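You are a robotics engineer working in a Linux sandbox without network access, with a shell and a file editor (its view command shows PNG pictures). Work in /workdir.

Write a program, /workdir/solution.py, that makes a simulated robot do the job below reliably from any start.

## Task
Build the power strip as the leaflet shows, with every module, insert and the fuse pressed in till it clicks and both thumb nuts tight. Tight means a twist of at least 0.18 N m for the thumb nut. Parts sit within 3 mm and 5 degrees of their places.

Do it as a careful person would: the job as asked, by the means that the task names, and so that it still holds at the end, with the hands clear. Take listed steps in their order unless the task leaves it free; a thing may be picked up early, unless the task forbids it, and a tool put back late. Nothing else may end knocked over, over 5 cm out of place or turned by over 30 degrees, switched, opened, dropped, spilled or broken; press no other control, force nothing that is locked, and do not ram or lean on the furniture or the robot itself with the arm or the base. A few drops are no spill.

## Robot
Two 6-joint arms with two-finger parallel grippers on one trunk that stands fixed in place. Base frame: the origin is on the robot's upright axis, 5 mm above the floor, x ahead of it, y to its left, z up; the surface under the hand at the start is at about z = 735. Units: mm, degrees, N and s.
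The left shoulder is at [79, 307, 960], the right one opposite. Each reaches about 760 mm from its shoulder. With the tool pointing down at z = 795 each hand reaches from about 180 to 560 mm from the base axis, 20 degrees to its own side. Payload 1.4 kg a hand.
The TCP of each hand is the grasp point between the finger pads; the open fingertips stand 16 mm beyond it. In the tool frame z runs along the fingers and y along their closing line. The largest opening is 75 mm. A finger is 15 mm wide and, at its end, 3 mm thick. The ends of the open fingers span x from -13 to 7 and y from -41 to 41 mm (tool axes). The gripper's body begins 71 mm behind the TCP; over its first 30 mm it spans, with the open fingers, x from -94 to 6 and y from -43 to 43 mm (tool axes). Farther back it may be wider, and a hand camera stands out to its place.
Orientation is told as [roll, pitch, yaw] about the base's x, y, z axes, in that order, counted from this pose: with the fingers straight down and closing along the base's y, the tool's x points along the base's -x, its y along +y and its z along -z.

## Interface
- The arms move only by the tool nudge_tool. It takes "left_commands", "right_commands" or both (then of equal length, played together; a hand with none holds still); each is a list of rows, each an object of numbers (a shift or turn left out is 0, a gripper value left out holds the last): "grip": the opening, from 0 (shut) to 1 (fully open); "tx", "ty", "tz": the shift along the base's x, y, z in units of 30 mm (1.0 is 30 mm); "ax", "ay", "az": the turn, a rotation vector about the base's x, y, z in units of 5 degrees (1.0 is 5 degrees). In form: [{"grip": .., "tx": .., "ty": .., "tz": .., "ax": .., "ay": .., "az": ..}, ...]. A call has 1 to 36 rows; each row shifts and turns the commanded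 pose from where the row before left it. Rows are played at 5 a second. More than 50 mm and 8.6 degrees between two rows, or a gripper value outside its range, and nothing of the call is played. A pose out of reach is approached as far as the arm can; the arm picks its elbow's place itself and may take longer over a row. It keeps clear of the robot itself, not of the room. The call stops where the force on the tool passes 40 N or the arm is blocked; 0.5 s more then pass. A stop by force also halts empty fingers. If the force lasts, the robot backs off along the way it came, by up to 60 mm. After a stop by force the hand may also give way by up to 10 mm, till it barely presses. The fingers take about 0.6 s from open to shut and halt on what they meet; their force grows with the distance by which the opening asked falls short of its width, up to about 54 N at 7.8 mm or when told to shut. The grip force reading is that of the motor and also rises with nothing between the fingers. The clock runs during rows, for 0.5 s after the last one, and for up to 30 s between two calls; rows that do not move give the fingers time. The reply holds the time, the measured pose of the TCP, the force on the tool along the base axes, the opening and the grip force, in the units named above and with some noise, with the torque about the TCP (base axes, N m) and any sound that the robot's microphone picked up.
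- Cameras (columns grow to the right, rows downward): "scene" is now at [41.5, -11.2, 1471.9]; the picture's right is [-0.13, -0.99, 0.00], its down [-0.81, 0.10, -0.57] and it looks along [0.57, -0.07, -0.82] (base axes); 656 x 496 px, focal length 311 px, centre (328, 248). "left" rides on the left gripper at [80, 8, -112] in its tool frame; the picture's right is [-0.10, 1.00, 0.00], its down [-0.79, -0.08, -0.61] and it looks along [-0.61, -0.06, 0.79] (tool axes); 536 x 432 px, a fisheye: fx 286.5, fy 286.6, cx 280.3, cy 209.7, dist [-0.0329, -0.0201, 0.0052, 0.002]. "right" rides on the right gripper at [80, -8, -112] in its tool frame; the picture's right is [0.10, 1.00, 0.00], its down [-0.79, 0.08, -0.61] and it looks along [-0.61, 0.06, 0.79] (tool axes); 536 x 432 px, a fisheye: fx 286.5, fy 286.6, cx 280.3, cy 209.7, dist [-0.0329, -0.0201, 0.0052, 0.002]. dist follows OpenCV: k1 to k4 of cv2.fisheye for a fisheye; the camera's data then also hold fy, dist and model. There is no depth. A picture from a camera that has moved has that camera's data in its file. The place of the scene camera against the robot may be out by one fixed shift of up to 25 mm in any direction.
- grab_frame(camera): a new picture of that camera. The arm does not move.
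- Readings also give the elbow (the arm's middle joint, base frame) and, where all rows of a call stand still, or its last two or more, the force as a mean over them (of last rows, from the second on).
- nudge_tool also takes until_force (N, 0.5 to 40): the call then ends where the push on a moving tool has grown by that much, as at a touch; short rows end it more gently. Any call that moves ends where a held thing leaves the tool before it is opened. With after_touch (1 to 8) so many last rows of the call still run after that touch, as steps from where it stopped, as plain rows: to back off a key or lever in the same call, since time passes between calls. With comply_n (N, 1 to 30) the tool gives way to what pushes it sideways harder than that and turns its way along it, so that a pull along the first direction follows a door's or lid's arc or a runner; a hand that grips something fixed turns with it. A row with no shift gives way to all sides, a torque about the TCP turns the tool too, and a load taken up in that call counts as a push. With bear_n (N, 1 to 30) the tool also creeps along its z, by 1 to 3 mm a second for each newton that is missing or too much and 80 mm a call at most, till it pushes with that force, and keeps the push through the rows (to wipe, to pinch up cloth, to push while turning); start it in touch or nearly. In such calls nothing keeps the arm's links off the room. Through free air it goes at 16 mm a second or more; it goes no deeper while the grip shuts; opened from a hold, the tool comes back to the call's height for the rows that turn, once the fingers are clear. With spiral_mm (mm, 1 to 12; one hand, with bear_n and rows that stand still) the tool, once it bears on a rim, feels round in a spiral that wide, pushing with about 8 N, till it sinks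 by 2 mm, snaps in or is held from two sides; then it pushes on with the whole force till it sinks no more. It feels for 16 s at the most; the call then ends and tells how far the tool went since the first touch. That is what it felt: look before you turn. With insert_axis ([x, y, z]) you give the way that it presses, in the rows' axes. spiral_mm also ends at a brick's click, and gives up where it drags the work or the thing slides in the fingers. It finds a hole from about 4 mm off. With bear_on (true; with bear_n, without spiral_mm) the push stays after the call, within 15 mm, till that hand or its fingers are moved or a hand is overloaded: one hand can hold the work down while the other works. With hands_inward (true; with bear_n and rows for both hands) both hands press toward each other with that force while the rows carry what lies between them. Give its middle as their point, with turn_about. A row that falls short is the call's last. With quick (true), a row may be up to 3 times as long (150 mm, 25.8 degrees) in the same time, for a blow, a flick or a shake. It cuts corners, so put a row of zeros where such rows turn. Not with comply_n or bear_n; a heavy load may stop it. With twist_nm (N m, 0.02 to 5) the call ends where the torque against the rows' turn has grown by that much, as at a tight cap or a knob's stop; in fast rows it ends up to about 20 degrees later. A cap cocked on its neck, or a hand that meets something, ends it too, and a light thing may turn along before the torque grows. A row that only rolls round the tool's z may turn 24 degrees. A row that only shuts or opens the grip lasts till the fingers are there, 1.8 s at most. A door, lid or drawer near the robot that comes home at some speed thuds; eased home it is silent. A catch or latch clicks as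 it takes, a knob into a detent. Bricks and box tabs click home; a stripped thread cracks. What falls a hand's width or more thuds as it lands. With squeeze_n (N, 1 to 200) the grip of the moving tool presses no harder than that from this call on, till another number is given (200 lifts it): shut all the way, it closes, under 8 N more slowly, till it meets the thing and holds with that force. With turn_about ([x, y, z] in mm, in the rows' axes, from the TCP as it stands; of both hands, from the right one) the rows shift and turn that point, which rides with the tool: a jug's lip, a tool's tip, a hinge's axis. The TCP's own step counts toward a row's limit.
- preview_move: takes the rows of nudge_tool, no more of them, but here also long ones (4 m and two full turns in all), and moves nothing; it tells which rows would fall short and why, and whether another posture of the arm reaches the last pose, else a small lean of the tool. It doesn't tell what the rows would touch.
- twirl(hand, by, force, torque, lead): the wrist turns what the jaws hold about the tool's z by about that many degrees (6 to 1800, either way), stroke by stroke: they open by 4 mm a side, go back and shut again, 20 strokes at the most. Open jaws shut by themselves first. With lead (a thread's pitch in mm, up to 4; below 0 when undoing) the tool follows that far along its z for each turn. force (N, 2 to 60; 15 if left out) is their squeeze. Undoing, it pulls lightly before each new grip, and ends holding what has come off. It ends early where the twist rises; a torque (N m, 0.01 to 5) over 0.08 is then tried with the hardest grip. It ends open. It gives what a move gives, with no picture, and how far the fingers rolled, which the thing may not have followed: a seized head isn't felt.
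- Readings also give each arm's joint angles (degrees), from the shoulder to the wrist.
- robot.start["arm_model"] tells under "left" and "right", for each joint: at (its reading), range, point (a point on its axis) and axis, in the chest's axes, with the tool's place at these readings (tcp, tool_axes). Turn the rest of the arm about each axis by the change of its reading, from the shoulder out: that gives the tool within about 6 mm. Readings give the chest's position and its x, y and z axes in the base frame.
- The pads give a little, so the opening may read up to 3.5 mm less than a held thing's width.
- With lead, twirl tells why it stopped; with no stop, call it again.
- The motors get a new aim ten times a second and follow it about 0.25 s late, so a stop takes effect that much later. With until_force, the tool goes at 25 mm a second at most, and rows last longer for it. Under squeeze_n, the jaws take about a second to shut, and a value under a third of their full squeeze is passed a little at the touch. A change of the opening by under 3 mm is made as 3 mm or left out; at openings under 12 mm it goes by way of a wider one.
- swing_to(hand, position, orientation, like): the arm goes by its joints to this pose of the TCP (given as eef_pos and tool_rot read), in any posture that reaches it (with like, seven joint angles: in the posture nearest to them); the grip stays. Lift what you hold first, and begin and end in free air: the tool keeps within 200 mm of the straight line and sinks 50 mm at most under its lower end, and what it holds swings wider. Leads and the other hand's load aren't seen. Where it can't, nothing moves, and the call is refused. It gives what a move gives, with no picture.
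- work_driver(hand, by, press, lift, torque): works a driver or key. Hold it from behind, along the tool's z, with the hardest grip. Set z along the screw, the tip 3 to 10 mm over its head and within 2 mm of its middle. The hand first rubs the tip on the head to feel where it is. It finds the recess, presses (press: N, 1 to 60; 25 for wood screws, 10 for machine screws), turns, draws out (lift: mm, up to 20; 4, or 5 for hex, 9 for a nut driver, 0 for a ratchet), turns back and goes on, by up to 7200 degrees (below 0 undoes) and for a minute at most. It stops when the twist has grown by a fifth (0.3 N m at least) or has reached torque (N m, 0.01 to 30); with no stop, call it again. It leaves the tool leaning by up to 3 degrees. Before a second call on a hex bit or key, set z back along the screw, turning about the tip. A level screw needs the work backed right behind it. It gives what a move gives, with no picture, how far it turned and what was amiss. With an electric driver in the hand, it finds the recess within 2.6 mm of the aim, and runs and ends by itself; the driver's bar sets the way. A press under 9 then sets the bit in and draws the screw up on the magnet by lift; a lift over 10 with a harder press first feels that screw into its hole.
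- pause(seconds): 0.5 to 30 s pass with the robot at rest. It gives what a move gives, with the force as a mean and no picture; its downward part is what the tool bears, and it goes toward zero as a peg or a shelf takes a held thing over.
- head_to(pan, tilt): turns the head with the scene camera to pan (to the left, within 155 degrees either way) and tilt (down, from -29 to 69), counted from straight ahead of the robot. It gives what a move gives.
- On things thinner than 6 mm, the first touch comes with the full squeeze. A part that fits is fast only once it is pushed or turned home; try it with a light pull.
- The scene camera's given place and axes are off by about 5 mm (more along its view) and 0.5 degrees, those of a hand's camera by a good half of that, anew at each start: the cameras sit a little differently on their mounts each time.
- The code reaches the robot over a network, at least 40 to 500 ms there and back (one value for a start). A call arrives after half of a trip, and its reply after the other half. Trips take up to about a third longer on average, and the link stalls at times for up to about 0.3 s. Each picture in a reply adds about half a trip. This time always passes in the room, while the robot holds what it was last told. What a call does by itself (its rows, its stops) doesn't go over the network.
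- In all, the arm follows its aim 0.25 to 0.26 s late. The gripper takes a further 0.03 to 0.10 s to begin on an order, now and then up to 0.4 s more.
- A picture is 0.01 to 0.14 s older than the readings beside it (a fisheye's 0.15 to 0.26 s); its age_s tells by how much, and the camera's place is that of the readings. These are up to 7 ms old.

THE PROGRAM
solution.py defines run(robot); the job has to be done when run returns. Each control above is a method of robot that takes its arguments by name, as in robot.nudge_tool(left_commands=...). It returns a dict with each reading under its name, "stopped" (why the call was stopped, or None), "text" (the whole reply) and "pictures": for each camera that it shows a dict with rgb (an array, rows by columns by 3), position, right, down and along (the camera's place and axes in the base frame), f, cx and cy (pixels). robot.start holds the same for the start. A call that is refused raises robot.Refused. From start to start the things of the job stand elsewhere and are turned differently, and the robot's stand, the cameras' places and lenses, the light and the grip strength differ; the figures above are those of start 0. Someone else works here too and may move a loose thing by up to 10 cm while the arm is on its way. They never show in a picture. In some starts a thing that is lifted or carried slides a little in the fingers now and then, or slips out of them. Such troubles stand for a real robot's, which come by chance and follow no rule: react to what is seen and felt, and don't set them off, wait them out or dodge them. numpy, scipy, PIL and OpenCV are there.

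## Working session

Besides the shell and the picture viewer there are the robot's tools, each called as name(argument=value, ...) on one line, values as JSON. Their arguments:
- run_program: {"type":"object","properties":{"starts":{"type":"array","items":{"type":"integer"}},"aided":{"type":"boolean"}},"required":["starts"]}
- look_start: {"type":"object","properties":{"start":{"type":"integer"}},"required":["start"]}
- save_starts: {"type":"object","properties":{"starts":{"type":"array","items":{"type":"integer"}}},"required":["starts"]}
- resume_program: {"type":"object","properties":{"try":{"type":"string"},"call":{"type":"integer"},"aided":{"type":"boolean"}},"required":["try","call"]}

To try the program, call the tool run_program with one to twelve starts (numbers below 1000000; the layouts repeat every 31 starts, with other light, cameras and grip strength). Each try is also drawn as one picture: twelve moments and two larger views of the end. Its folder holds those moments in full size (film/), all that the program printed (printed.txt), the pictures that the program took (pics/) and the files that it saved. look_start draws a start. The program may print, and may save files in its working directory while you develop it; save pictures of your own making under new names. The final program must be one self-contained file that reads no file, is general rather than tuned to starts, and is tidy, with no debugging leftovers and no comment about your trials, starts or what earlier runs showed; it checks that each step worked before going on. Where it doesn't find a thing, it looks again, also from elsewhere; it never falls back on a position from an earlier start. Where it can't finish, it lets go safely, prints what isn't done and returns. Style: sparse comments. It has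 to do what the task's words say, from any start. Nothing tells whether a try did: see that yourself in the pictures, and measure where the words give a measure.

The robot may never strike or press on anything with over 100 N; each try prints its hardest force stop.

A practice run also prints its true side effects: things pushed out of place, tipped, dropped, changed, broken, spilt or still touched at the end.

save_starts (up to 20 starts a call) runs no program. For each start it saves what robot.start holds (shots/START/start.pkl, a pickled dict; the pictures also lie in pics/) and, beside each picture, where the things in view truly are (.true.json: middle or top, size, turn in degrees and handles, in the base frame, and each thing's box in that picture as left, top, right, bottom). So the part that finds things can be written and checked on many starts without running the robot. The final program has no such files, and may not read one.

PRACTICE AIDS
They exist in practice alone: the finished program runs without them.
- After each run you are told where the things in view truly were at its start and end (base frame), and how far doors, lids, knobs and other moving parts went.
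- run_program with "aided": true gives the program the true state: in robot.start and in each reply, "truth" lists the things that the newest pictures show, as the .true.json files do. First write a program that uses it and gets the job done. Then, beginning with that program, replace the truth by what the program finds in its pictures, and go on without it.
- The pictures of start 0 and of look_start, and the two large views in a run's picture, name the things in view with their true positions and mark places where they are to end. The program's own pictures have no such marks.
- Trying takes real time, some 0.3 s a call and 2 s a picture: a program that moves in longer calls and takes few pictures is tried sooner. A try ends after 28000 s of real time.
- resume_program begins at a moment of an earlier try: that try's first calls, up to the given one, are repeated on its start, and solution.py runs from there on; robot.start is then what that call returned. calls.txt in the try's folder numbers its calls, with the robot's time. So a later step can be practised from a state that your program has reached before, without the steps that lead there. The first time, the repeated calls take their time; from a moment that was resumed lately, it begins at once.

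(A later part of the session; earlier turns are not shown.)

```bash
cd /workdir && cat src/g_find.py src/j_scout.py
```

```text
# ---------------------------------------------------------------- finding things

# Ranges of hue, saturation and brightness, with the table as white of brightness 1.
ANY_HUE = (-999, 999)
DARK, PALE = (ANY_HUE, (-1, 0.4), (-1, 0.56)), (ANY_HUE, (-1, 0.2), (0.55, 9))
LOOKS = {
    "channel": DARK, "fuse module": DARK, "nut": DARK, "charger": (ANY_HUE, (-1, 0.3), (0.36, 0.76)),
    "white module": PALE, "cover": PALE, "red module": ((-35, 20), (0.45, 2), (0.25, 9)),
    "data module": ((10, 75), (0.12, 0.55), (0.5, 9)), "end block": ((85, 180), (0.22, 2), (0.15, 9)),
    "blue insert": ((190, 250), (0.38, 2), (0.3, 9)), "yellow insert": ((30, 70), (0.55, 2), (0.45, 9)),
    "fuse": ((0, 40), (0.5, 2), (0.5, 9)),
}
CELL = 2.5
GRID = np.stack(np.meshgrid(np.arange(120, 900, CELL), np.arange(-750, 750, CELL), 0, indexing="ij"), -1)[:, :, 0]


def blur(image, sigma):
    return cv2.GaussianBlur(np.asarray(image, np.float32), (0, 0), sigma)


def opened(mask, width):
    """The part of a mask on the grid that is at least so wide."""
    disc = cv2.getStructuringElement(cv2.MORPH_ELLIPSE, (int(width / CELL) | 1,) * 2)
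    return cv2.morphologyEx(mask.astype(np.uint8), cv2.MORPH_OPEN, disc) > 0


class Search:
    """Looks in one view for things that are not yet known."""

    def __init__(self, belief, view):
        self.belief, self.view = belief, view
        belief.orient(view)
        self.pixels = np.stack(np.meshgrid(*(np.arange(n) for n in view.rgb.shape[1::-1])), -1)
        spots, grey = view.on_plane(self.pixels, belief.table), view.tones[..., 0]
        usable = view.shows(self.pixels, 2) & ~self.covered(view.screens, 9)
        near = usable & (norm(spots[..., :2] - [430, 0], axis=-1) < (700 if view.arm else 260))
        near = near if near.any() else usable.copy()
        near &= grey > 0.6 * np.percentile(grey[near], 95)
        low, high = np.percentile(grey[near], (40, 75))
        tint = blur(view.rgb, 0.7) / np.median(view.rgb[near & (grey >= low) & (grey <= high)], axis=0)
        rough = blur(np.hypot(*np.gradient(np.log(grey + 10))), 0.8)
        calm = rough < 1.2 * np.percentile(rough[near], 30) + 0.017
        plain = (usable & calm & (np.ptp(tint, axis=-1) < 0.12) & (np.abs(tint[..., 1] - 0.95) < 0.33))[..., None]
        spread = 30 if view.arm else 12
        tint *= (blur(plain, spread)[..., None] + 0.01) / (blur(tint * plain, spread) + 0.01)
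        self.hsv = cv2.cvtColor(tint.astype(np.float32), cv2.COLOR_RGB2HSV)
        self.usable, self.plain = usable, plain[..., 0]

    def covered(self, bodies, swell=3):
        """The pixels that show these bodies."""
        coarse = self.pixels[::2, ::2] + 0.5
        owner = cast(bodies, self.view.eye, self.view.rays(coarse).reshape(-1, 3))[3].reshape(coarse.shape[:2])
        mask = cv2.resize((owner >= 0).astype(np.uint8), self.pixels.shape[1::-1], interpolation=cv2.INTER_NEAREST)
        return cv2.dilate(mask, np.ones((swell, swell), np.uint8)) > 0

    def flat(self, image, height):
        """An image laid onto the grid, so high above the table."""
        uv = self.view.project(GRID + (self.belief.table + height) * UP)
        return sample(np.asarray(image, np.float32), uv) * self.view.shows(uv, 1)

    def likeness(self, kind):
        """For each pixel, from 0 to 1, how well it suits a kind of part."""
        low, high = np.array(LOOKS[kind], np.float32).T
        hsv = self.hsv.copy()
        hsv[..., 0] = (hsv[..., 0] + 60) % 360 - 60
        return np.clip(np.minimum(hsv - low, high - hsv) / [10, 0.08, 0.06] + 0.5, 0, 1).prod(-1) * (1 - self.plain * (LOOKS[kind] is PALE))

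    def leads(self, kind, most=5):
        """Likely places (x, y, yaw, score) for a kind of part, the best first."""
        self.belief.orient(self.view)
        length, width, height = extent(kind) * self.belief.scale
        long = length > 100
        level, free = min(height, width) / 2 - 12 * (kind == "channel"), self.usable & ~self.covered(self.belief.bodies(), 5)
        image, seen, plain = (self.flat(mask * free, level) for mask in (self.likeness(kind), 1, self.plain))
        if long:
            u, v = np.mgrid[-90:91, -90:91] * CELL
            yaws, responses = np.arange(0, 180, 3), []
            for c, s in zip(np.cos(np.radians(yaws)), np.sin(np.radians(yaws))):
                outside = np.maximum(np.abs(c * u + s * v) - length / 2, np.abs(c * v - s * u) - width / 2 - 3)
                core, ring = (outside < 0) & (outside > -20), (outside > 4) & (outside < 16)
                responses.append(cv2.filter2D(image, -1, core / core.sum() - ring / ring.sum()))
            response, yaw = np.max(responses, 0), yaws[np.argmax(responses, 0)]
        else:
            sigma = 0.5 * (length * width * height) ** (1 / 3) / CELL
            (xx, xy), (_, yy) = (np.gradient(slope) for slope in np.gradient(blur(image, sigma) * -sigma ** 2))
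            response, yaw = (xx + yy) / 2 - np.hypot((xx - yy) / 2, xy), 0 * xx
            response *= np.clip(5 * (blur(plain, 22) + 0.02) / (blur(seen, 22) + 0.03) - 0.5, 0, 1)
        response /= 1 + (norm(GRID - [430, 0, 0], axis=-1) / (400 if long else 900)) ** 2
        peaks = (response == ndimage.maximum_filter(response, int(width / CELL) + 4)) & (response > 0.05)
        found = np.c_[GRID[peaks][:, :2], yaw[peaks], response[peaks]]
        return found[np.argsort(-found[:, 3])[:most]]

    def best_fit(self, body, others, poses, span, variants=(np.eye(4),)):
        """Tries a body at all these poses, each slid by up to span; gives the fit that explains most edges."""
        view = self.view
        prior = stiffness([8, 8, 0.5, 0.3, 0.3, 15] if view.arm else [15, 15, 4, 0.2, 0.2, 5])
        swept = sorted((sweep(view, body.at(pose), span, others) for pose in poses), key=lambda found: -found[1])

        def best(starts, radii):
            fits = [refine(view, body.at(pose), prior, others, radii) for pose in starts]
            return max(fits, key=lambda fit: fit.merit)

        pose = best([pose for pose, _ in swept[:4]], (5, 3, 2)).pose
        middle = shift(apply(pose, np.mean(body.bounds(), axis=0)))
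        return best([middle @ variant @ inv(middle) @ pose for variant in variants], (4, 2))

    def identify(self, kind, lead, rest):
        """The best fit of a part that lies near a lead in this way."""
        length, width, _ = extent(kind)
        if length > 100:
            ways, variants = [shift(x, 0, 0) @ turn(2, yaw) for x in (-44, 0, 44) for yaw in (-2, 0, 2)], turn(2, (0, 180))
        elif kind in ROUND and abs(rest[2, 2]) > 0.9:
            ways = variants = [np.eye(4)]
        else:
            ways, variants = turn(2, range(0, 360 if kind in ROUND else 180, 12)), turn(2, range(0, 360, 90))
        poses = shift(*lead[:2], self.belief.table) @ turn(2, lead[2]) @ ways @ rest
        fit = self.best_fit(Body(SHAPES[kind], None, self.belief.scale), self.belief.bodies(), poses, 5 + width / 3, variants)
        fit.colour = self.colouring(kind, fit.pose) if fit.share > 0.5 else 0
        return fit

    def convinces(self, kind, fit, least):
        """Whether a fit has this share of its edges, the right colour, and no other kind of module fits there better."""
        corners = apply(fit.pose, np.concatenate([solid.corners for solid in SHAPES[kind]]) * self.belief.scale)
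        if fit.share < least - 0.12 * (kind == "cover") or fit.colour < (0.15 if kind == "white module" else 0.3):
            return False
        for other in set(MODULES) - {kind} if kind in MODULES else ():
            body = Body(SHAPES[other], None, self.belief.scale)
            rival = self.best_fit(body, self.belief.bodies(), [fit.pose], 1, turn(2, range(0, 360, 90)))
            if rival.share - fit.share > 0.3 * (fit.colour - self.colouring(other, rival.pose) + 1 - rival.count / fit.count):
                return False
        return self.view.shows(self.view.project(corners)).mean() > 0.85

    def colouring(self, kind, pose):
        """How much more a part's colour shows inside its outline than just around it."""
        body = Body(SHAPES[kind][:1 if kind == "fuse" else None], pose, self.belief.scale)
        free, like = self.usable & ~self.covered(self.belief.bodies()), self.likeness(kind)
        inside = self.covered([body], 1)
        away = ndimage.distance_transform_edt(~inside)
        inner, outer = like[inside & free], like[(away > 2) & (away < 7) & free]
        return inner.sum() / (len(inner) + 1) - outer.sum() / (len(outer) + 1)

    def leaflet(self, channel):
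        """The pose of the leaflet, which stands somewhere behind the channel."""
        yaw = wrap(bearing(channel[:3, 0]) + 90, 180) - 90
        poses = [shift(channel[:3, 3]) @ turn(2, yaw) @ shift(x, y, 0) @ turn(2, skew) @ turn(0, LEAFLET_LEAN)
                 for x in (-120, 0, 120) for y in (100, 220) for skew in range(-20, 21, 4)]
        return self.best_fit(Body(SHAPES["leaflet"], None), self.belief.bodies(), poses, 65)

    def ground(self):
        """The cells of the grid that this view shows as bare table, as something unknown, and at all."""
        away = GRID + self.belief.table * UP - self.view.eye
        shown = (self.flat(self.usable, 0) > 0.9) & (norm(away[..., :2], axis=-1) < -1.5 * away[..., 2])
        free = shown & (self.flat(self.covered(self.belief.bodies(), 11), 0) < 0.1)
        bare = opened((self.flat(self.plain, 0) > 0.5) | ~free, 12)
        return free & bare, free & ~bare, shown


# ---------------------------------------------------------------- surveying the table

KIT = {"cover": 1, "fuse module": 1, "white module": 2, "red module": 1, "charger": 1, "data module": 1,
       "end block": 2, "fuse": 1, "blue insert": 1, "yellow insert": 1, "nut": 2}


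class Scout(Rig):
    """Finds the channel, the parts and what else lies about, and finds them again when they have moved."""

    def survey(self):
        belief = self.belief
        search = self.find_channel()
        leaflet = search.leaflet(belief.pose(self.channel)).pose
        belief.put(Part("leaflet"), None, raised(leaflet, belief.table - leaflet[2, 3]), 3 * LYING)
        belief.measure(search.view, belief.parts[-1], 0.5)
        for arm in self.arms:
            self.calibrate(arm)
        searches = [self.overview()]
        belief.measure(searches[0].view, self.channel, 0.6)
        for kind, count in KIT.items():
            with contextlib.suppress(Trouble):
                while len(self.known(kind)) < count:
                    self.seek(kind, searches)
        belief.orient(searches[0].view)
        bare, strange, shown = np.any([search.ground() for search in searches], axis=0)
        unfit = ~bare & (strange | ~shown)
        feet = [apply(body.pose, body.bounds() * np.array([1, 0, 0]))[:, :2] for body in belief.bodies()]
        sides = ConvexHull(np.concatenate(feet)).equations
        among = (GRID[..., :2] @ sides[:, :2].T + sides[:, 2]).max(-1) < 15    # only between the parts is there table for sure
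        self.ground[:] = np.where(among & ~opened(unfit, 7), Relief.BARE, Relief.VOID)
        self.ground[opened(unfit & ~opened(unfit, 110), 12)] = Relief.CLUTTER

    def known(self, kind):
        return [part for part in self.belief.parts if part.kind == kind]

    def clutter(self, place, radius):
        """The cells so near a place that are taken to hold something that isn't part of the kit."""
        return (self.ground == Relief.CLUTTER) & (norm(GRID[..., :2] - place[:2], axis=-1) < radius)

    def overview(self, pan=0):
        for arm in self.arms:
            self.park(arm)
        self.robot.head_to(pan=pan, tilt=55)
        return Search(self.belief, self.picture())

    def find_channel(self):
        belief = self.belief
        for pan in (0, 20, -20):
            search = self.overview(pan)
            for lead in search.leads("channel"):
                fit = search.identify("channel", lead, np.eye(4))
                belief.put(self.channel, None, resting("channel", 1, fit.pose, belief.table), 5 * LYING)
                if fit.colour > 0.3 and belief.measure(search.view, self.channel, 0.65).good:
                    return search
                belief.forget(self.channel)
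        raise Trouble("the channel isn't in sight")

    def check_channel(self):
        """Follows the channel if it has been moved."""
        belief, search = self.belief, self.overview()
        if not belief.measure(search.view, self.channel, 0.6).good:
            body, others = belief.assembly(self.channel)
            poses = [shift(x, y, 0) @ body.pose @ turn(2, yaw) for x in (-80, 0, 80) for y in (-80, 0, 80) for yaw in range(-30, 31, 3)]
            fit = search.best_fit(body, others, poses, 45)
            if fit.share > 0.55:
                belief.put(self.channel, None, resting("channel", 1, fit.pose, belief.table), LYING)

    def calibrate(self, arm):
        """Learns an arm's flaws by looking at the whole channel, then at its nearer half, from several sides."""
        tried, found = [], 0
        while found < 7:
            if len(tried) > found + 8:
                raise Trouble(f"the {arm.name} hand doesn't see the channel")
            channel = self.belief.pose(self.channel)
            along = np.linspace(-190 if found < 3 else 0, 190, 7) * np.sign(channel[1, 0]) * arm.side
            view = self.peer(apply(channel, np.outer(along, [1, 0, 0])), 330 - 15 * found, tried, [arm], OPEN - 8 * found)
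            self.belief.measure(view, Part("fingers", np.eye(4), arm), 0.7)
            if self.belief.anchor(view, self.channel, 0.72).good:
                found += 1
                if found < 3:
                    self.belief.review(view, self.channel)
            elif (len(tried) - found) % 3 == 2:
                self.check_channel()

    def peer(self, points, distance, tried, arms=None, gap=OPEN, directions=(-UP,)):
        """Takes a picture of some points with the hand that has the best view."""
        ways = [(*self.viewpoint(arm, points, distance, tried, directions), arm) for arm in arms or self.arms]
        tool, cost, arm = min(ways, key=lambda way: way[1] + 0.5 * (way[2] in self.parked))
        if cost == np.inf:
            raise Trouble(f"no hand can look at {np.round(np.mean(points, axis=0))}")
        tried.append(tool)
        self.travel(arm, tool, gap=gap, rest=4)
        return self.picture(arm)

    def lookouts(self, kind, searches):
        """Where to look for a part: where it last was, at the leads from the head's camera, then all over."""
        if kind in self.traces:
            yield from [np.r_[self.traces.pop(kind)[:2], 90]] * 2
        for pan in (0, 25, -25):
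            scene = searches[0] if searches and not searches[0].view.arm and not pan else self.overview(pan)
            leads = scene.leads(kind, 4 if pan else 6)
            seen = [any(search.view.arm and norm(search.view.eye[:2] - lead[:2]) < 100 for search in searches) for lead in leads]
            yield from leads[np.argsort(seen, kind="stable")][:2 if pan else 4]
        yield from ((x, y, 90) for y in range(-550, 551, 220) for x in (240, 450, 660))

    def seek(self, kind, searches):
        """Looks about till it has found one more part of a kind."""
        count, tried = len(self.known(kind)), []
        for x, y, yaw, *_ in self.lookouts(kind, searches):
            spine = np.outer(np.linspace(-0.5, 0.5, 7), [extent(kind)[0], 0, 0])
            points = apply(shift(x, y, self.belief.table + 15) @ turn(2, yaw), spine)
            with contextlib.suppress(Trouble):
                view = self.peer(points, 310 if kind == "cover" else 250, tried)
                self.belief.anchor(view, self.channel)
                searches.append(self.notice(view, kind))
            if len(self.known(kind)) > count:
                return self.known(kind)[-1]
            del tried[:-1]
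        raise Trouble(f"the {kind} isn't to be found")

    def notice(self, view, wanted):
        """Takes note of the missing parts that a view shows.

        The wanted kind is tried on all its faces, but not amid clutter: any box would pass for a module on its side."""
        belief, search = self.belief, Search(self.belief, view)
        for kind, count in KIT.items():
            for lead in search.leads(kind, 3) if len(self.known(kind)) < count else ():
                if len(self.known(kind)) == count or norm(np.r_[lead[:2], belief.table] - view.eye) > 400:
                    continue
                ways = rests(kind, belief.scale)
                fit = search.identify(kind, lead, ways.pop(int(extent(kind).argmax() == 2)))
                if kind == wanted and fit.share < 0.85 and not (kind in MODULES and self.clutter(lead, 12).sum() > 30):
                    rivals = [search.identify(kind, lead, rest) for rest in ways]
                    fit = max([fit] + [rival for rival in rivals if rival.share > fit.share + 0.08], key=lambda fit: fit.merit)
                if search.convinces(kind, fit, 0.77 if kind == wanted else 0.82):
                    belief.put(Part(kind, unsure="insert" in kind), None, resting(kind, belief.scale, fit.pose, belief.table), LYING)
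                    belief.measure(view, belief.parts[-1], 0.6)
        return search

    def lose(self, part):
        self.traces[part.kind] = self.belief.pose(part)[:3, 3]
        self.belief.forget(part)

    def confirm(self, view, part):
        """Makes sure that a loose part lies as it is thought to, or else forgets it."""
        belief = self.belief
        belief.anchor(view, self.channel)
        good = belief.verify(view, part).good
        if part.kind not in (*ROUND, "cover") and middle_of(part.kind, belief.scale, belief.pose(part))[2] < belief.table + 25:
            part.unsure &= belief.review(view, part) < 4
            good = good or belief.verify(view, part).good
        if not good:
            self.lose(part)
            raise Trouble(f"the {part.kind} isn't where it should be")

    def inspect(self, part):
        """Looks along a lying insert till it is clear which end is the open one."""
        tried = []
        while part.unsure and len(tried) < 3:
            pose = self.belief.pose(part)
            directions = unit([side * pose[:3, 2] - 1.1 * UP for side in (-1, 1)])
            self.confirm(self.peer([middle_of(part.kind, self.belief.scale, pose)], 200, tried, directions=directions), part)
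```

```bash
cd /workdir && cat src/h_plan.py src/i_rig.py src/c_parts.py
```

```text
# ---------------------------------------------------------------- planning of grasps and regrasps

HOVER = 45.0        # height from which a hand looks and comes straight down
SPARE = 16.0        # by how much the open fingers are wider than what they take
BITE = 4.5          # how far the fingertips reach past the point that they hold
MOST_FORCE = 36.0
YAWS = turn(2, np.arange(0, 360, 15))
GRIP_HEIGHT = {"end block": 22, "blue insert": 21, "yellow insert": 21, "fuse": 26.5, "nut": 9.5, "cover": 10}


def grasps(kind, scale):
    """Tool poses in the part's frame, with the width between the fingers and a cost for holding it badly."""
    size, height = extent(kind) * scale, GRIP_HEIGHT.get(kind, 26) * scale
    pads, tips = [(0, 16 - BITE, 0), (3.5, 12.5, 0.6), (-2.5, 12.5, 0.6)], [(5, 14, 1.5), (-4, 14, 1.5)]
    if size[1] > 30:
        pads, tips = pads[:1], [(0, 22, 1.5), (7, 24, 3), (-6, 24, 3)]
    ways = [(shift(0, 0, height), size[1], 0, pads), (shift(0, 0, size[2] / 2) @ turn(0, 90), size[2], 2, pads + tips)]
    if kind == "cover":
        ways = [(shift(x, 0, height), size[1], abs(x) / 25, [*pads, (0, 15, 1)]) for x in range(-75, 76, 25)]
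    elif kind not in ROUND:
        ways.append((shift(0, 0, height) @ turn(2, 90), size[0], 0.5, pads))
        ways += [(shift(0, 0, height - 4) @ turn(2, 90 * i), size[1 - i], 0.5, tips) for i in (0, 1)]
    found = [(frame @ turn(2, flip) @ turn(1, tilt) @ DOWN @ shift(-x, 0, -z), width, cost + extra)
             for frame, width, cost, spots in ways for x, z, extra in spots for flip in (0, 180) for tilt in range(-180, 180, 6)]
    return [np.array(column) for column in zip(*found)]


def hand_points():
    """Points on the hand's skin for shut fingers; for each, which way it moves as they open."""
    points = []
    for z in (16, 13, 9, 5, 0, -5, -11, -18, -26, -34, -42, -50, -63):
        back, thick = np.interp(z, (-50, -33, 16), (-94, -54, -6)), np.interp(z, (-50, -9, 16), (30, 7, 2.5))
        for side in (-1, 1):
            points += [(x, side * (thick + SPARE / 2), z, side) for x in np.linspace(back, 7, 3 + int((7 - back) / 25))]
            points += [(x, side * y, z, side) for x in (back, 7) for y in (0, thick / 2 + SPARE / 4)]
    points += [(x, y, -63, 0) for x in (-94, -60, -26, 7) for y in (-40, -13, 13, 40)]
    points += [(x, y, z, 0) for x, z in ((86, -106), (99, -120), (86, -134), (45, -118)) for y in (-20, 20)]
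    points += [(-44 + r * np.cos(a), r * np.sin(a), z, 0) for r, z in ((45, -90), (32, -125), (50, -166), (45, -210))
               for a in np.arange(8) * np.pi / 4]
    return np.array(points)


HAND = hand_points()


class Relief:
    """The heights of all that stands on the table, swollen by several margins."""
    CORNER, CELLS, CELL, MARGINS = np.array([-100, -900]), (550, 900), 2.0, (1, 4, 8, 14)
    BARE, VOID, CLUTTER = -99, -20, 48

    def __init__(self, table, ground, lumps):
        """The ground holds heights on the grid. Each lump is a set of points whose hull reaches down to the table."""
        warp = np.c_[np.eye(2) * CELL, (GRID[0, 0, :2] - self.CORNER)[::-1]] / self.CELL
        ground = cv2.warpAffine(ground, warp, self.CELLS[::-1], flags=cv2.INTER_NEAREST, borderValue=self.VOID)
        self.table, heights = table, np.zeros(self.CELLS, np.float32)
        beam = np.array([(x, y, 890) for x in (-100, 146) for y in (-900, 900)])
        bases = [shoulder(side) + 60 * turn(2, np.arange(0, 360, 30))[:, :3, 0] + 90 * UP for side in (-1, 1)]
        for lump in sorted([beam, *bases, *lumps], key=lambda points: points[:, 2].max()):
            hull = cv2.convexHull(((lump[:, :2] - self.CORNER) / self.CELL * 16)[:, ::-1].astype(np.int32))
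            cv2.fillConvexPoly(heights, hull, float(lump[:, 2].max()), shift=4)
        heights = np.maximum(heights, ground + np.float32(table))
        discs = [cv2.getStructuringElement(cv2.MORPH_ELLIPSE, (int(m / self.CELL) * 2 + 1,) * 2) for m in self.MARGINS]
        self.maps = np.stack([cv2.dilate(heights, disc) + m for disc, m in zip(discs, self.MARGINS)], -1)
        self.room = cv2.distanceTransform((heights < table + self.BARE + 1).astype(np.uint8), cv2.DIST_L2, 5) * self.CELL

    def cell(self, points):
        index = np.clip(np.round((points[..., :2] - self.CORNER) / self.CELL).astype(int), 0, np.array(self.CELLS) - 1)
        return index[..., 0], index[..., 1]

    def clearance(self, tools, points):
        """How high a set of points that rides with the tool stays over everything, at each tool pose."""
        points = points @ tools[:, :3, :3].transpose(0, 2, 1) + tools[:, None, :3, 3]
        return (points[..., 2] - np.maximum(self.maps[self.cell(points)][..., -1], self.table + 30)).min(1)

    def crowding(self, tools, widths):
        """A cost for how near the hand comes to things at each tool pose; infinite where it would touch."""
        points = HAND[:, :3] @ tools[:, :3, :3].transpose(0, 2, 1) + tools[:, None, :3, 3]
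        points += (np.reshape(widths, (-1, 1)) / 2 * HAND[:, 3])[..., None] * tools[:, None, :3, 1]
        broken, tip = (points[..., 2:] < self.maps[self.cell(points)]).sum(-1), HAND[:, 2] > -30
        over = points[..., 2] - self.table
        cost = np.array([0, 0.05, 0.3, 1.2, np.inf])[broken[:, tip].max(1)]
        cost += np.array([0, 0.7, 3, np.inf, np.inf])[broken[:, ~tip].max(1)]
        return cost + pinch(over[:, tip].min(1), 1.2, 3) / 3 + pinch(over[:, ~tip].min(1), 5, 15)


def pinch(room, least, ample):
    """A cost that grows as some room shrinks from ample to the least that will do."""
    return np.where(room < least, np.inf, 3 * np.clip((ample - room) / (ample - least), 0, 1) ** 2)


@dataclass
class Move:
    arm: Arm
    grasp: np.ndarray    # the tool's pose in the part's frame
    width: float
    skew: float
    target: np.ndarray   # where the part goes
    final: bool
    cost: float


class Planner:
    def __init__(self, belief, arms, relief):
        self.belief, self.arms, self.relief = belief, arms, relief

    def effort(self, arm, tools, widths, force=0.0):
        """A cost for working at each tool pose, coming from above and pressing down; infinite where it can't be."""
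        q, above = (inverse(arm.side, raised(tools, height)) for height in (0, HOVER))
        lean = np.degrees(np.arccos(np.clip(-tools[:, 2, 2], -1, 1)))
        cost = (lean / 45) ** 2 + (q[:, 4] / 70) ** 2 + (q[:, 5] / 200) ** 2 + pinch(q[:, 2], 0, 70)
        cost += pinch(room_of(q), 1, 12) / 2 + pinch(room_of(above), -1, 4) / 3
        for i in np.array_split(np.flatnonzero(cost < np.inf), 1 + len(cost) // 2000):
            cost[i] += self.relief.crowding(tools[i], np.broadcast_to(widths, len(cost))[i])
            i = i[cost[i] < np.inf]
            read = self.belief.readings(arm, q[i], rounds=2)
            cost[i] += pinch(room_of(read), 2.5, 12) / 2 + pinch(room_of(read + above[i] - q[i]), -2, 4) / 3
            if force:
                cost[i] += pinch(room_of(read + strain(arm.side, q[i], 12 * UP, -force * UP)), -1, 4)
        return cost

    def chart(self, poses, holds, widths, force=0.0):
        """The effort for each pose of a part, each arm and each grasp."""
        costs = np.full((len(poses), len(self.arms), len(holds)), np.inf, np.float32)
        ups = np.array(poses)[:, 2, :3]
        i, j = np.nonzero((np.abs(ups @ holds[:, :3, 1].T) < 0.17) & (ups @ holds[:, :3, 2].T < -0.42))
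        for k, arm in enumerate(self.arms):
            costs[i, k, j] = self.effort(arm, np.array(poses)[i] @ holds[j], widths[j], force)
        return costs

    def first_move(self, part, goals, force, banned):
        """The first of the moves that best take a part to a goal, by way of free spots if need be.

        Each goal is a pose with a cost."""
        kind, scale, pose = part.kind, self.belief.scale, self.belief.pose(part)
        holds, widths, flaws = grasps(kind, scale)
        targets = np.concatenate([goal @ twins(kind) for goal, _ in goals])
        to_go, finals = np.repeat([cost for _, cost in goals], len(twins(kind))), len(targets)
        places, toll = self.chart(targets, holds, widths, force), flaws + 5

        def best(skew=0):
            """With a skew the fingers close askew, which only does for moving the part as it lies."""
            askew = moved(pose, np.r_[0, 0, 0, skew * UP], middle_of(kind, scale, pose))
            spins = inv(pose) @ askew @ twins(kind)[:None if kind in ROUND else 1]
            picks = self.chart(pose @ spins, holds, widths + abs(skew) / 3)
            for arm, tool in banned:
                alike = np.einsum("ijab,ab->ij", (pose @ spins[:, None] @ holds)[..., :3, :3], tool[:3, :3]) > 2.985
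                picks[:, self.arms.index(arm)][alike] += 8
            barred = (np.arange(len(targets)) < finals) | (targets[:, 2, 2] - pose[2, 2] > 0.5)
            onward = places + np.where(barred & bool(skew), np.inf, to_go)[:, None, None]
            total = picks + toll + onward.min(0) + abs(skew) / 2
            spin, arm, hold = np.unravel_index(total.argmin(), total.shape)
            target = onward[:, arm, hold].argmin()
            return Move(self.arms[arm], spins[spin] @ holds[hold], widths[hold] + abs(skew) / 3, abs(skew),
                        targets[target] @ inv(spins[spin]), target < finals, total.min())

        moves = [best()]
        if moves[0].cost > 11:
            lean = angle(pose[2, :3], UP)
            ways = [rest for rest in rests(kind, scale) if lean > 135 or min(angle(rest[2, :3], up) for up in (UP, pose[2, :3])) < 20]
            stages, risk = self.stages(kind, ways)
            staged = self.chart(stages, holds, widths)
            targets, places, to_go = np.r_[targets, stages], np.r_[places, staged], np.r_[to_go, np.full(len(stages), np.inf)]
            for _ in range(4):
                left = (staged + toll + (places + to_go[:, None, None]).min(0)).min((1, 2)).reshape(-1, len(YAWS))
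                free = (kind in ROUND) & (np.abs(stages[::len(YAWS), 2, 2:3]) > 0.9)
                to_go[finals:] = np.where(free, left.min(1, keepdims=True), left).ravel() + risk
            moves = [best(skew) for skew in (0, -12, 12, -24, 24)[:1 if kind == "cover" else None]]
        return min(moves, key=lambda move: move.cost)

    def stages(self, kind, ways):
        """Poses in which a part can be left at some well spread free spots, and a cost for each."""
        places = np.array(list(itertools.product(range(200, 640, 10), range(-450, 450, 10))), float)
        merit = 3 * np.minimum(self.relief.room[self.relief.cell(places)], 60) - 0.1 * norm(places - [380, 0], axis=1)
        spots, apart = [], np.full(len(places), 150.0)
        for _ in range(12):
            spots.append(places[(merit + apart).argmax()])
            apart = np.minimum(apart, norm(places - spots[-1], axis=1))
        stages = np.concatenate([shift(*spot, self.belief.table) @ YAWS @ rest for rest in ways for spot in spots])
        length, width, height = extent(kind) * self.belief.scale
        spine = np.array([(x, 0, height / 2, 1) for x in np.linspace(-1, 1, 9) * (length - width) / 2])
        room = self.relief.room[self.relief.cell(spine @ stages.transpose(0, 2, 1))].min(1) - np.hypot(width, height) / 2
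        return stages, pinch(room, 6, 45) + (kind == "fuse") * stages[:, 2, 2] * 4


# ---------------------------------------------------------------- moving and looking

RUN_UP = np.array([0.3, 0.5, 0.6, 0.7, 0.45, 0.45])    # degrees that each joint has to slide to arrive exactly


class Rig:
    """Moves the hands and what they hold to true poses, and keeps the belief up to date."""

    def __init__(self, robot):
        self.robot, self.arms = robot, [Arm(robot, name) for name in ("left", "right")]
        self.belief, self.channel = Belief(robot.start, self.arms), Part("channel")
        self.ground, self.parked = np.full(GRID.shape[:2], Relief.CLUTTER, np.float32), set()
        self.traces = {}    # where a lost part of each kind was last
        self.banned = []    # the grasps already tried in this step

    def tool(self, arm):
        return self.belief.tool(arm)[0]

    def clicked(self):
        return any(arm.clicked for arm in self.arms)

    def load(self, arm):
        return next((part for part in self.belief.parts if part.carrier is arm), None)

    def relief(self, *without):
        lumps = []
        for part in self.belief.parts:
            body = self.belief.body(part)
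            if part.kind == "leaflet":
                lumps += [apply(body.pose, [(x, y + up, z) for x in (-215, 215) for up, z in ((0, 5), (40, -40))])
                          for y in range(0, 320, 15)]
            elif part not in without and part.carrier not in self.arms:
                lumps += [apply(body.pose, solid.corners * body.scale) for solid in body.solids]
        return Relief(self.belief.table, self.ground, lumps)

    def bulk(self, arm, gap=OPEN):
        """Points on a hand and its load, in the tool frame."""
        points, load = HAND[:, :3] + np.outer(HAND[:, 3], [0, gap / 2, 0]), self.load(arm)
        if load:
            lattice = [np.linspace(lo, hi, 2 + int((hi - lo) / 25)) for lo, hi in zip(*self.belief.body(load).bounds())]
            points = np.r_[points, apply(load.local, list(itertools.product(*lattice)))]
        return points

    def park(self, arm):
        if arm not in self.parked:
            self.cross(arm, inverse(arm.side, shift(250, 480 * arm.side, 980) @ turn(2, 40 * arm.side) @ DOWN))
            arm.reset_aim()
            self.parked.add(arm)

    def travel(self, arm, tool, **options):
        self.park(self.arms[arm is self.arms[0]])
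        self.parked.discard(arm)
        arm.bias = 0
        self.cross(arm, self.belief.joints(arm, tool), **options)

    def cross(self, arm, goal, **options):
        """Takes the joints to a goal in three legs: up, across and down, as high as it takes to clear everything."""
        relief, bulk = self.relief(), self.bulk(arm, max(arm.gap, options.get("gap", 0)))

        def stations(q):
            rises = [inverse(arm.side, raised(frames(arm.side, q)[-1], height)) for height in (0, 30, 60, 100, 150)]
            lifts = [q + lift * np.array([0, -1, fold, 0, 0, 0]) for lift in (8, 16, 26, 40) for fold in (0, 0.6)]
            return np.clip(rises + lifts, LOWEST, HIGHEST)

        def rows(a, b):
            return np.abs((b - a) / [5, 5, 5, 7, 7, 7]).max()

        def danger(a, b, wanted):
            path = np.linspace(a, b, 2 + int(2 * rows(a, b)))
            tools = frames(arm.side, path + self.belief.error(arm, path)[0])[-1]
            lack = np.clip(wanted - relief.clearance(tools, bulk), 0, wanted + 25) / 10
            return (lack ** 3).mean() * rows(a, b)

        start, goal = arm.q, np.clip(goal, LOWEST, HIGHEST)
        ups, downs = ([(rows(end, q) + danger(end, q, 0), q) for q in stations(end)] for end in (start, goal))
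        best = np.inf, None
        for cost, a, b in sorted(((up + down + rows(a, b), a, b) for up, a in ups for down, b in downs), key=lambda way: way[0]):
            if cost < best[0]:
                best = min(best, (cost + danger(a, b, 20), (start, a, b, goal)), key=lambda way: way[0])
        legs = [np.linspace(a, b, 1 + int(rows(a, b) + 0.99))[:-1] for a, b in zip(best[1], best[1][1:])]
        arm.follow(np.concatenate([[start], np.concatenate(legs)[1:], [goal]]), **options)

    def glide(self, arm, tool, stride=8, **options):
        """Goes straight to a true tool pose."""
        here = self.tool(arm)
        arm.follow(np.array([self.belief.joints(arm, pose) for pose in (here, *line(here, tool, stride))]), **options)

    def run_up(self, arm, tools):
        """Aims that lead along true tool poses, after three that set all the joints sliding, which makes them exact."""
        first, next_ = (self.belief.joints(arm, tool) for tool in tools[:5:4])
        run, lag = np.copysign([RUN_UP, drag(arm.side, first)], next_ - first)
        path = np.array([self.belief.joints(arm, tool, lag) for tool in tools]) + arm.bias
        return np.r_[path[0] + [-run - lag, -run - lag, lag - run], path + lag]

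    def correct(self, arm, tool):
        """Learns to aim better from how the tool has missed a pose."""
        miss = self.belief.joints(arm, tool) - self.belief.joints(arm, self.tool(arm))
        arm.bias = arm.bias + miss * (0.35 if np.any(arm.bias) else 0.7)

    def settle(self, arm, tool, tolerances, frame, tries, back=UP):
        """Comes down onto a pose, again till a frame on the tool is within these tolerances."""
        for _ in range(tries):
            if (np.abs(offset(self.tool(arm) @ frame, tool @ frame)) < tolerances).all():
                break
            arm.play(self.run_up(arm, shift(np.outer(range(16, -1, -4), back)) @ tool))
            self.correct(arm, tool)

    def bear(self, arm, tool, point, force):
        """Holds a true tool pose while it pushes at a point of the tool."""
        ahead = strain(arm.side, inverse(arm.side, tool), point, force)
        ahead += np.clip(3 * ahead, *np.outer([-1, 1], drag(arm.side, arm.q)))
        aim = self.belief.joints(arm, tool, ahead) + ahead
        arm.play(np.linspace(arm.aim, aim, 3 + int(np.abs(aim - arm.aim)[:3].max() / 1.5))[1:])

    def picture(self, arm=None):
        camera = arm.name if arm else "scene"
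        view = View(self.robot.grab_frame(camera=camera)["pictures"][camera], arm)
        if arm:
            self.belief.age(arm)
        return view

    def viewpoint(self, arm, points, distance, tried=(), directions=(-UP,)):
        """A tool pose that views some points along one of these directions, unlike those already tried; and its cost."""
        tools = np.array([turn(2, yaw) @ turn(1, tilt) @ turn(0, roll) @ DOWN for yaw in range(-180, 180, 15)
                          for tilt in range(-60, 41, 10) for roll in (-20, 0, 20)])
        eye, sight = self.belief.mounts[arm][:3, 3], unit([-0.3, 0, 1])
        middle = np.mean(points, axis=0)
        tools = shift(middle) @ tools @ shift(-eye - distance * sight)
        q, rays = inverse(arm.side, tools), (points - middle) @ tools[:, :3, :3] + distance * sight
        hidden = (np.abs(rays[..., :2] / rays[..., 2:] + [0.28, 0]) > [0.3, 0.75]).any(-1).mean(1)
        cost = 8 * (1 - (tools[:, :3, :3] @ sight @ np.transpose(directions)).max(1)) + 3 * hidden
        cost += (np.abs(q - arm.q).max(1) + np.abs(q[:, 4:]).sum(1)) / 300
        cost += pinch(np.minimum(room_of(q), room_of(self.belief.readings(arm, q))), 1, 6)
        cost += pinch(q[:, 2], 0, 90) + pinch(self.relief().clearance(tools, self.bulk(arm)), 5, 30)
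        for other in tried:
            cost += 2 * np.exp(np.einsum("iab,ab->i", tools[:, :3, :3], other[:3, :3]) - 3) ** 3
        return tools[cost.argmin()], cost.min()


# ---------------------------------------------------------------- the kit, at nominal size
# Each part has its origin under its middle. On the strip x runs from the fuse to the data module,
# and the yellow stripe lies towards -y.

FLOOR, WALL_TOP, STUD_TOP, STUD_X, BAY = 6.0, 19.4, 54.6, 162.0, 48.0
MODULE_H, BLOCK_H, INSERT_H, FUSE_H, NUT_H, COVER_H, PLATE = 36.0, 30.0, 29.0, 32.0, 15.0, 20.7, 4.0
POCKET_X = 11.15


def module(paint, *holes):
    return [box(paint, 47, 45, 11, MODULE_H, holes=holes), box(paint, 44.8, 44.9, 0, 11)]


def mains(paint):
    return module(paint, rod(paint, 38.7, 20, MODULE_H)) + [rod("hole", 4.9, 20, 20.1, x=x) for x in (-9.6, 9.6)]


def insert(paint):
    return [box(paint, 14.6, 16.6, 0, INSERT_H, holes=[box("hole", 12, 8.8, 20, INSERT_H)])]


def drawing(x, y, slant):
    corners = [(x + u, y + v + slant * u, z) for z in (0.1, 0) for u, v in ((-59, -12), (59, -12), (59, 12), (-59, 12))]
    return wedge("dark", corners, [(0, 1), (1, 2), (2, 3), (3, 0)])


SHAPES = {
    "channel": [box("black", 368, 75.7, 2.1, FLOOR), box("stripe", 352.7, 7.2, FLOOR, FLOOR + 0.1, y=-32.4)]
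    + [box("black", 1.9, 46.4, FLOOR, 14.1, x=k * BAY) for k in range(-3, 4)]
    + [solid for s in (-1, 1) for solid in (
        box("black", 360, 2.45, FLOOR, WALL_TOP, y=24.4 * s), box("copper", 287, 4.25, FLOOR, FLOOR + 0.1, y=9 * s),
        rod("metal", 5, FLOOR, 41, x=STUD_X * s), rod("metal", 6, 41, STUD_TOP, x=STUD_X * s))],
    "cover": [solid for s in (-1, 1) for solid in (
        box("metal", 360, 2.2, 0, COVER_H, y=24.9 * s),
        box("metal", 35.5, 47.6, COVER_H - PLATE, COVER_H, x=162.25 * s,
            holes=[rod("hole", 6.9, COVER_H - PLATE, COVER_H, x=STUD_X * s)]))],
    "fuse module": module("dark", rod("hole", 12.6, 16, MODULE_H)),
    "white module": mains("white"),
    "red module": mains("red"),
    "charger": module("grey") + [solid for y in (-9.1, 9.1) for solid in (
        box("hole", 13, 5, MODULE_H, MODULE_H + 0.1, y=y), box("blue", 10.8, 1.9, MODULE_H, MODULE_H + 0.2, y=y))],
    "data module": module("beige", *(box("beige", 15.4, 17.4, 20, MODULE_H, x=POCKET_X * s) for s in (-1, 1)))
    + [box("label", 38.6, 7, MODULE_H, MODULE_H + 0.2, y=-16.1)],
    "end block": [box("green", 30, 45, 0, BLOCK_H, holes=[rod("hole", 6.8, 0, BLOCK_H)])],
    "blue insert": insert("blue"),
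    "yellow insert": insert("yellow"),
    "fuse": [rod("orange", 17.5, 20.3, 31.4), rod("cream", 12, 5.1, 20.3), rod("metal", 11.4, 0.4, 5.1)],
    "nut": [rod("dark", 24.2, 5, NUT_H, holes=[rod("hole", 6, 5, NUT_H)]), rod("dark", 13, 0, 5)],
    "leaflet": [box("metal", 420, 300, -4, 0, y=159), drawing(135.5, 71.5, 0), drawing(0, 78, -0.25),
                drawing(-134, 197, -0.25), rod("dark", 22, 0, 0.1, x=-121, y=133)],
}
UNSCALED, ROUND = ("fingers", "leaflet"), ("fuse", "nut")
MODULES = ("fuse module", "white module", "red module", "white module", "charger", "data module")
LEAFLET_LEAN = 60


def extent(kind):
    return np.ptp(Body(SHAPES[kind], np.eye(4)).bounds(), axis=0)


def twins(kind):
    """The turns that leave a part as it is."""
    return turn(2, np.arange(0, 360, 15 if kind in ROUND else 360 if kind in ("data module", "channel") else 180))


def rests(kind, scale):
    """The ways in which a part can lie with its middle over the origin: upright, on its sides, upside down."""
    if kind in ("channel", "cover"):
        return [np.eye(4)]
    sides = [turn(1, 81 if kind == "fuse" else 90)] + ([] if kind in ROUND else [turn(0, 90), turn(1, -90), turn(0, -90)])
    corners = np.concatenate([solid.corners for solid in SHAPES[kind]]) * scale
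    poses = [tilt @ shift(0, 0, -extent(kind)[2] * scale / 2) for tilt in (np.eye(4), *sides, turn(1, 180))]
    return [raised(pose, -apply(pose, corners)[:, 2].min()) for pose in poses]


def resting(kind, scale, pose, level):
    """The nearest pose in which a part lies on a level surface."""
    rest = max(rests(kind, scale), key=lambda rest: rest[2, :3] @ pose[2, :3])
    stand = pose @ inv(rest)
    return shift(*stand[:2, 3], level) @ turn(2, bearing(stand[:3, 0])) @ rest


def middle_of(kind, scale, pose):
    return apply(pose, extent(kind)[2] * scale / 2 * UP)


def finger_solids(gap):
    """The gripper as its own camera sees it, in the tool frame."""
    tip = [(7, 0, 16), (7, 2.5, 16), (-5, 0, 16), (-5, 2.5, 16), (7, 0.3, -9), (7, 7, -9), (-26, 0.3, -9), (-26, 7, -9)]
    root = tip[4:] + [(7, 27, -51), (7, 27, -71), (7, 3, -71), (-60, 1, -49), (-94, 1, -62), (-94, 27, -62), (-94, 1, -71)]
    solids = [wedge("finger", list(itertools.product((-94, 8), (-45, 45), (-200, -63))))]
    for s in (-1, 1):
        for corners, lines in ((tip, [(0, 1), (0, 2), (1, 5), (2, 6)]), (root, [])):
            solids.append(wedge("finger", [(x, s * (gap / 2 + y), z) for x, y, z in corners], lines))
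    return solids
```

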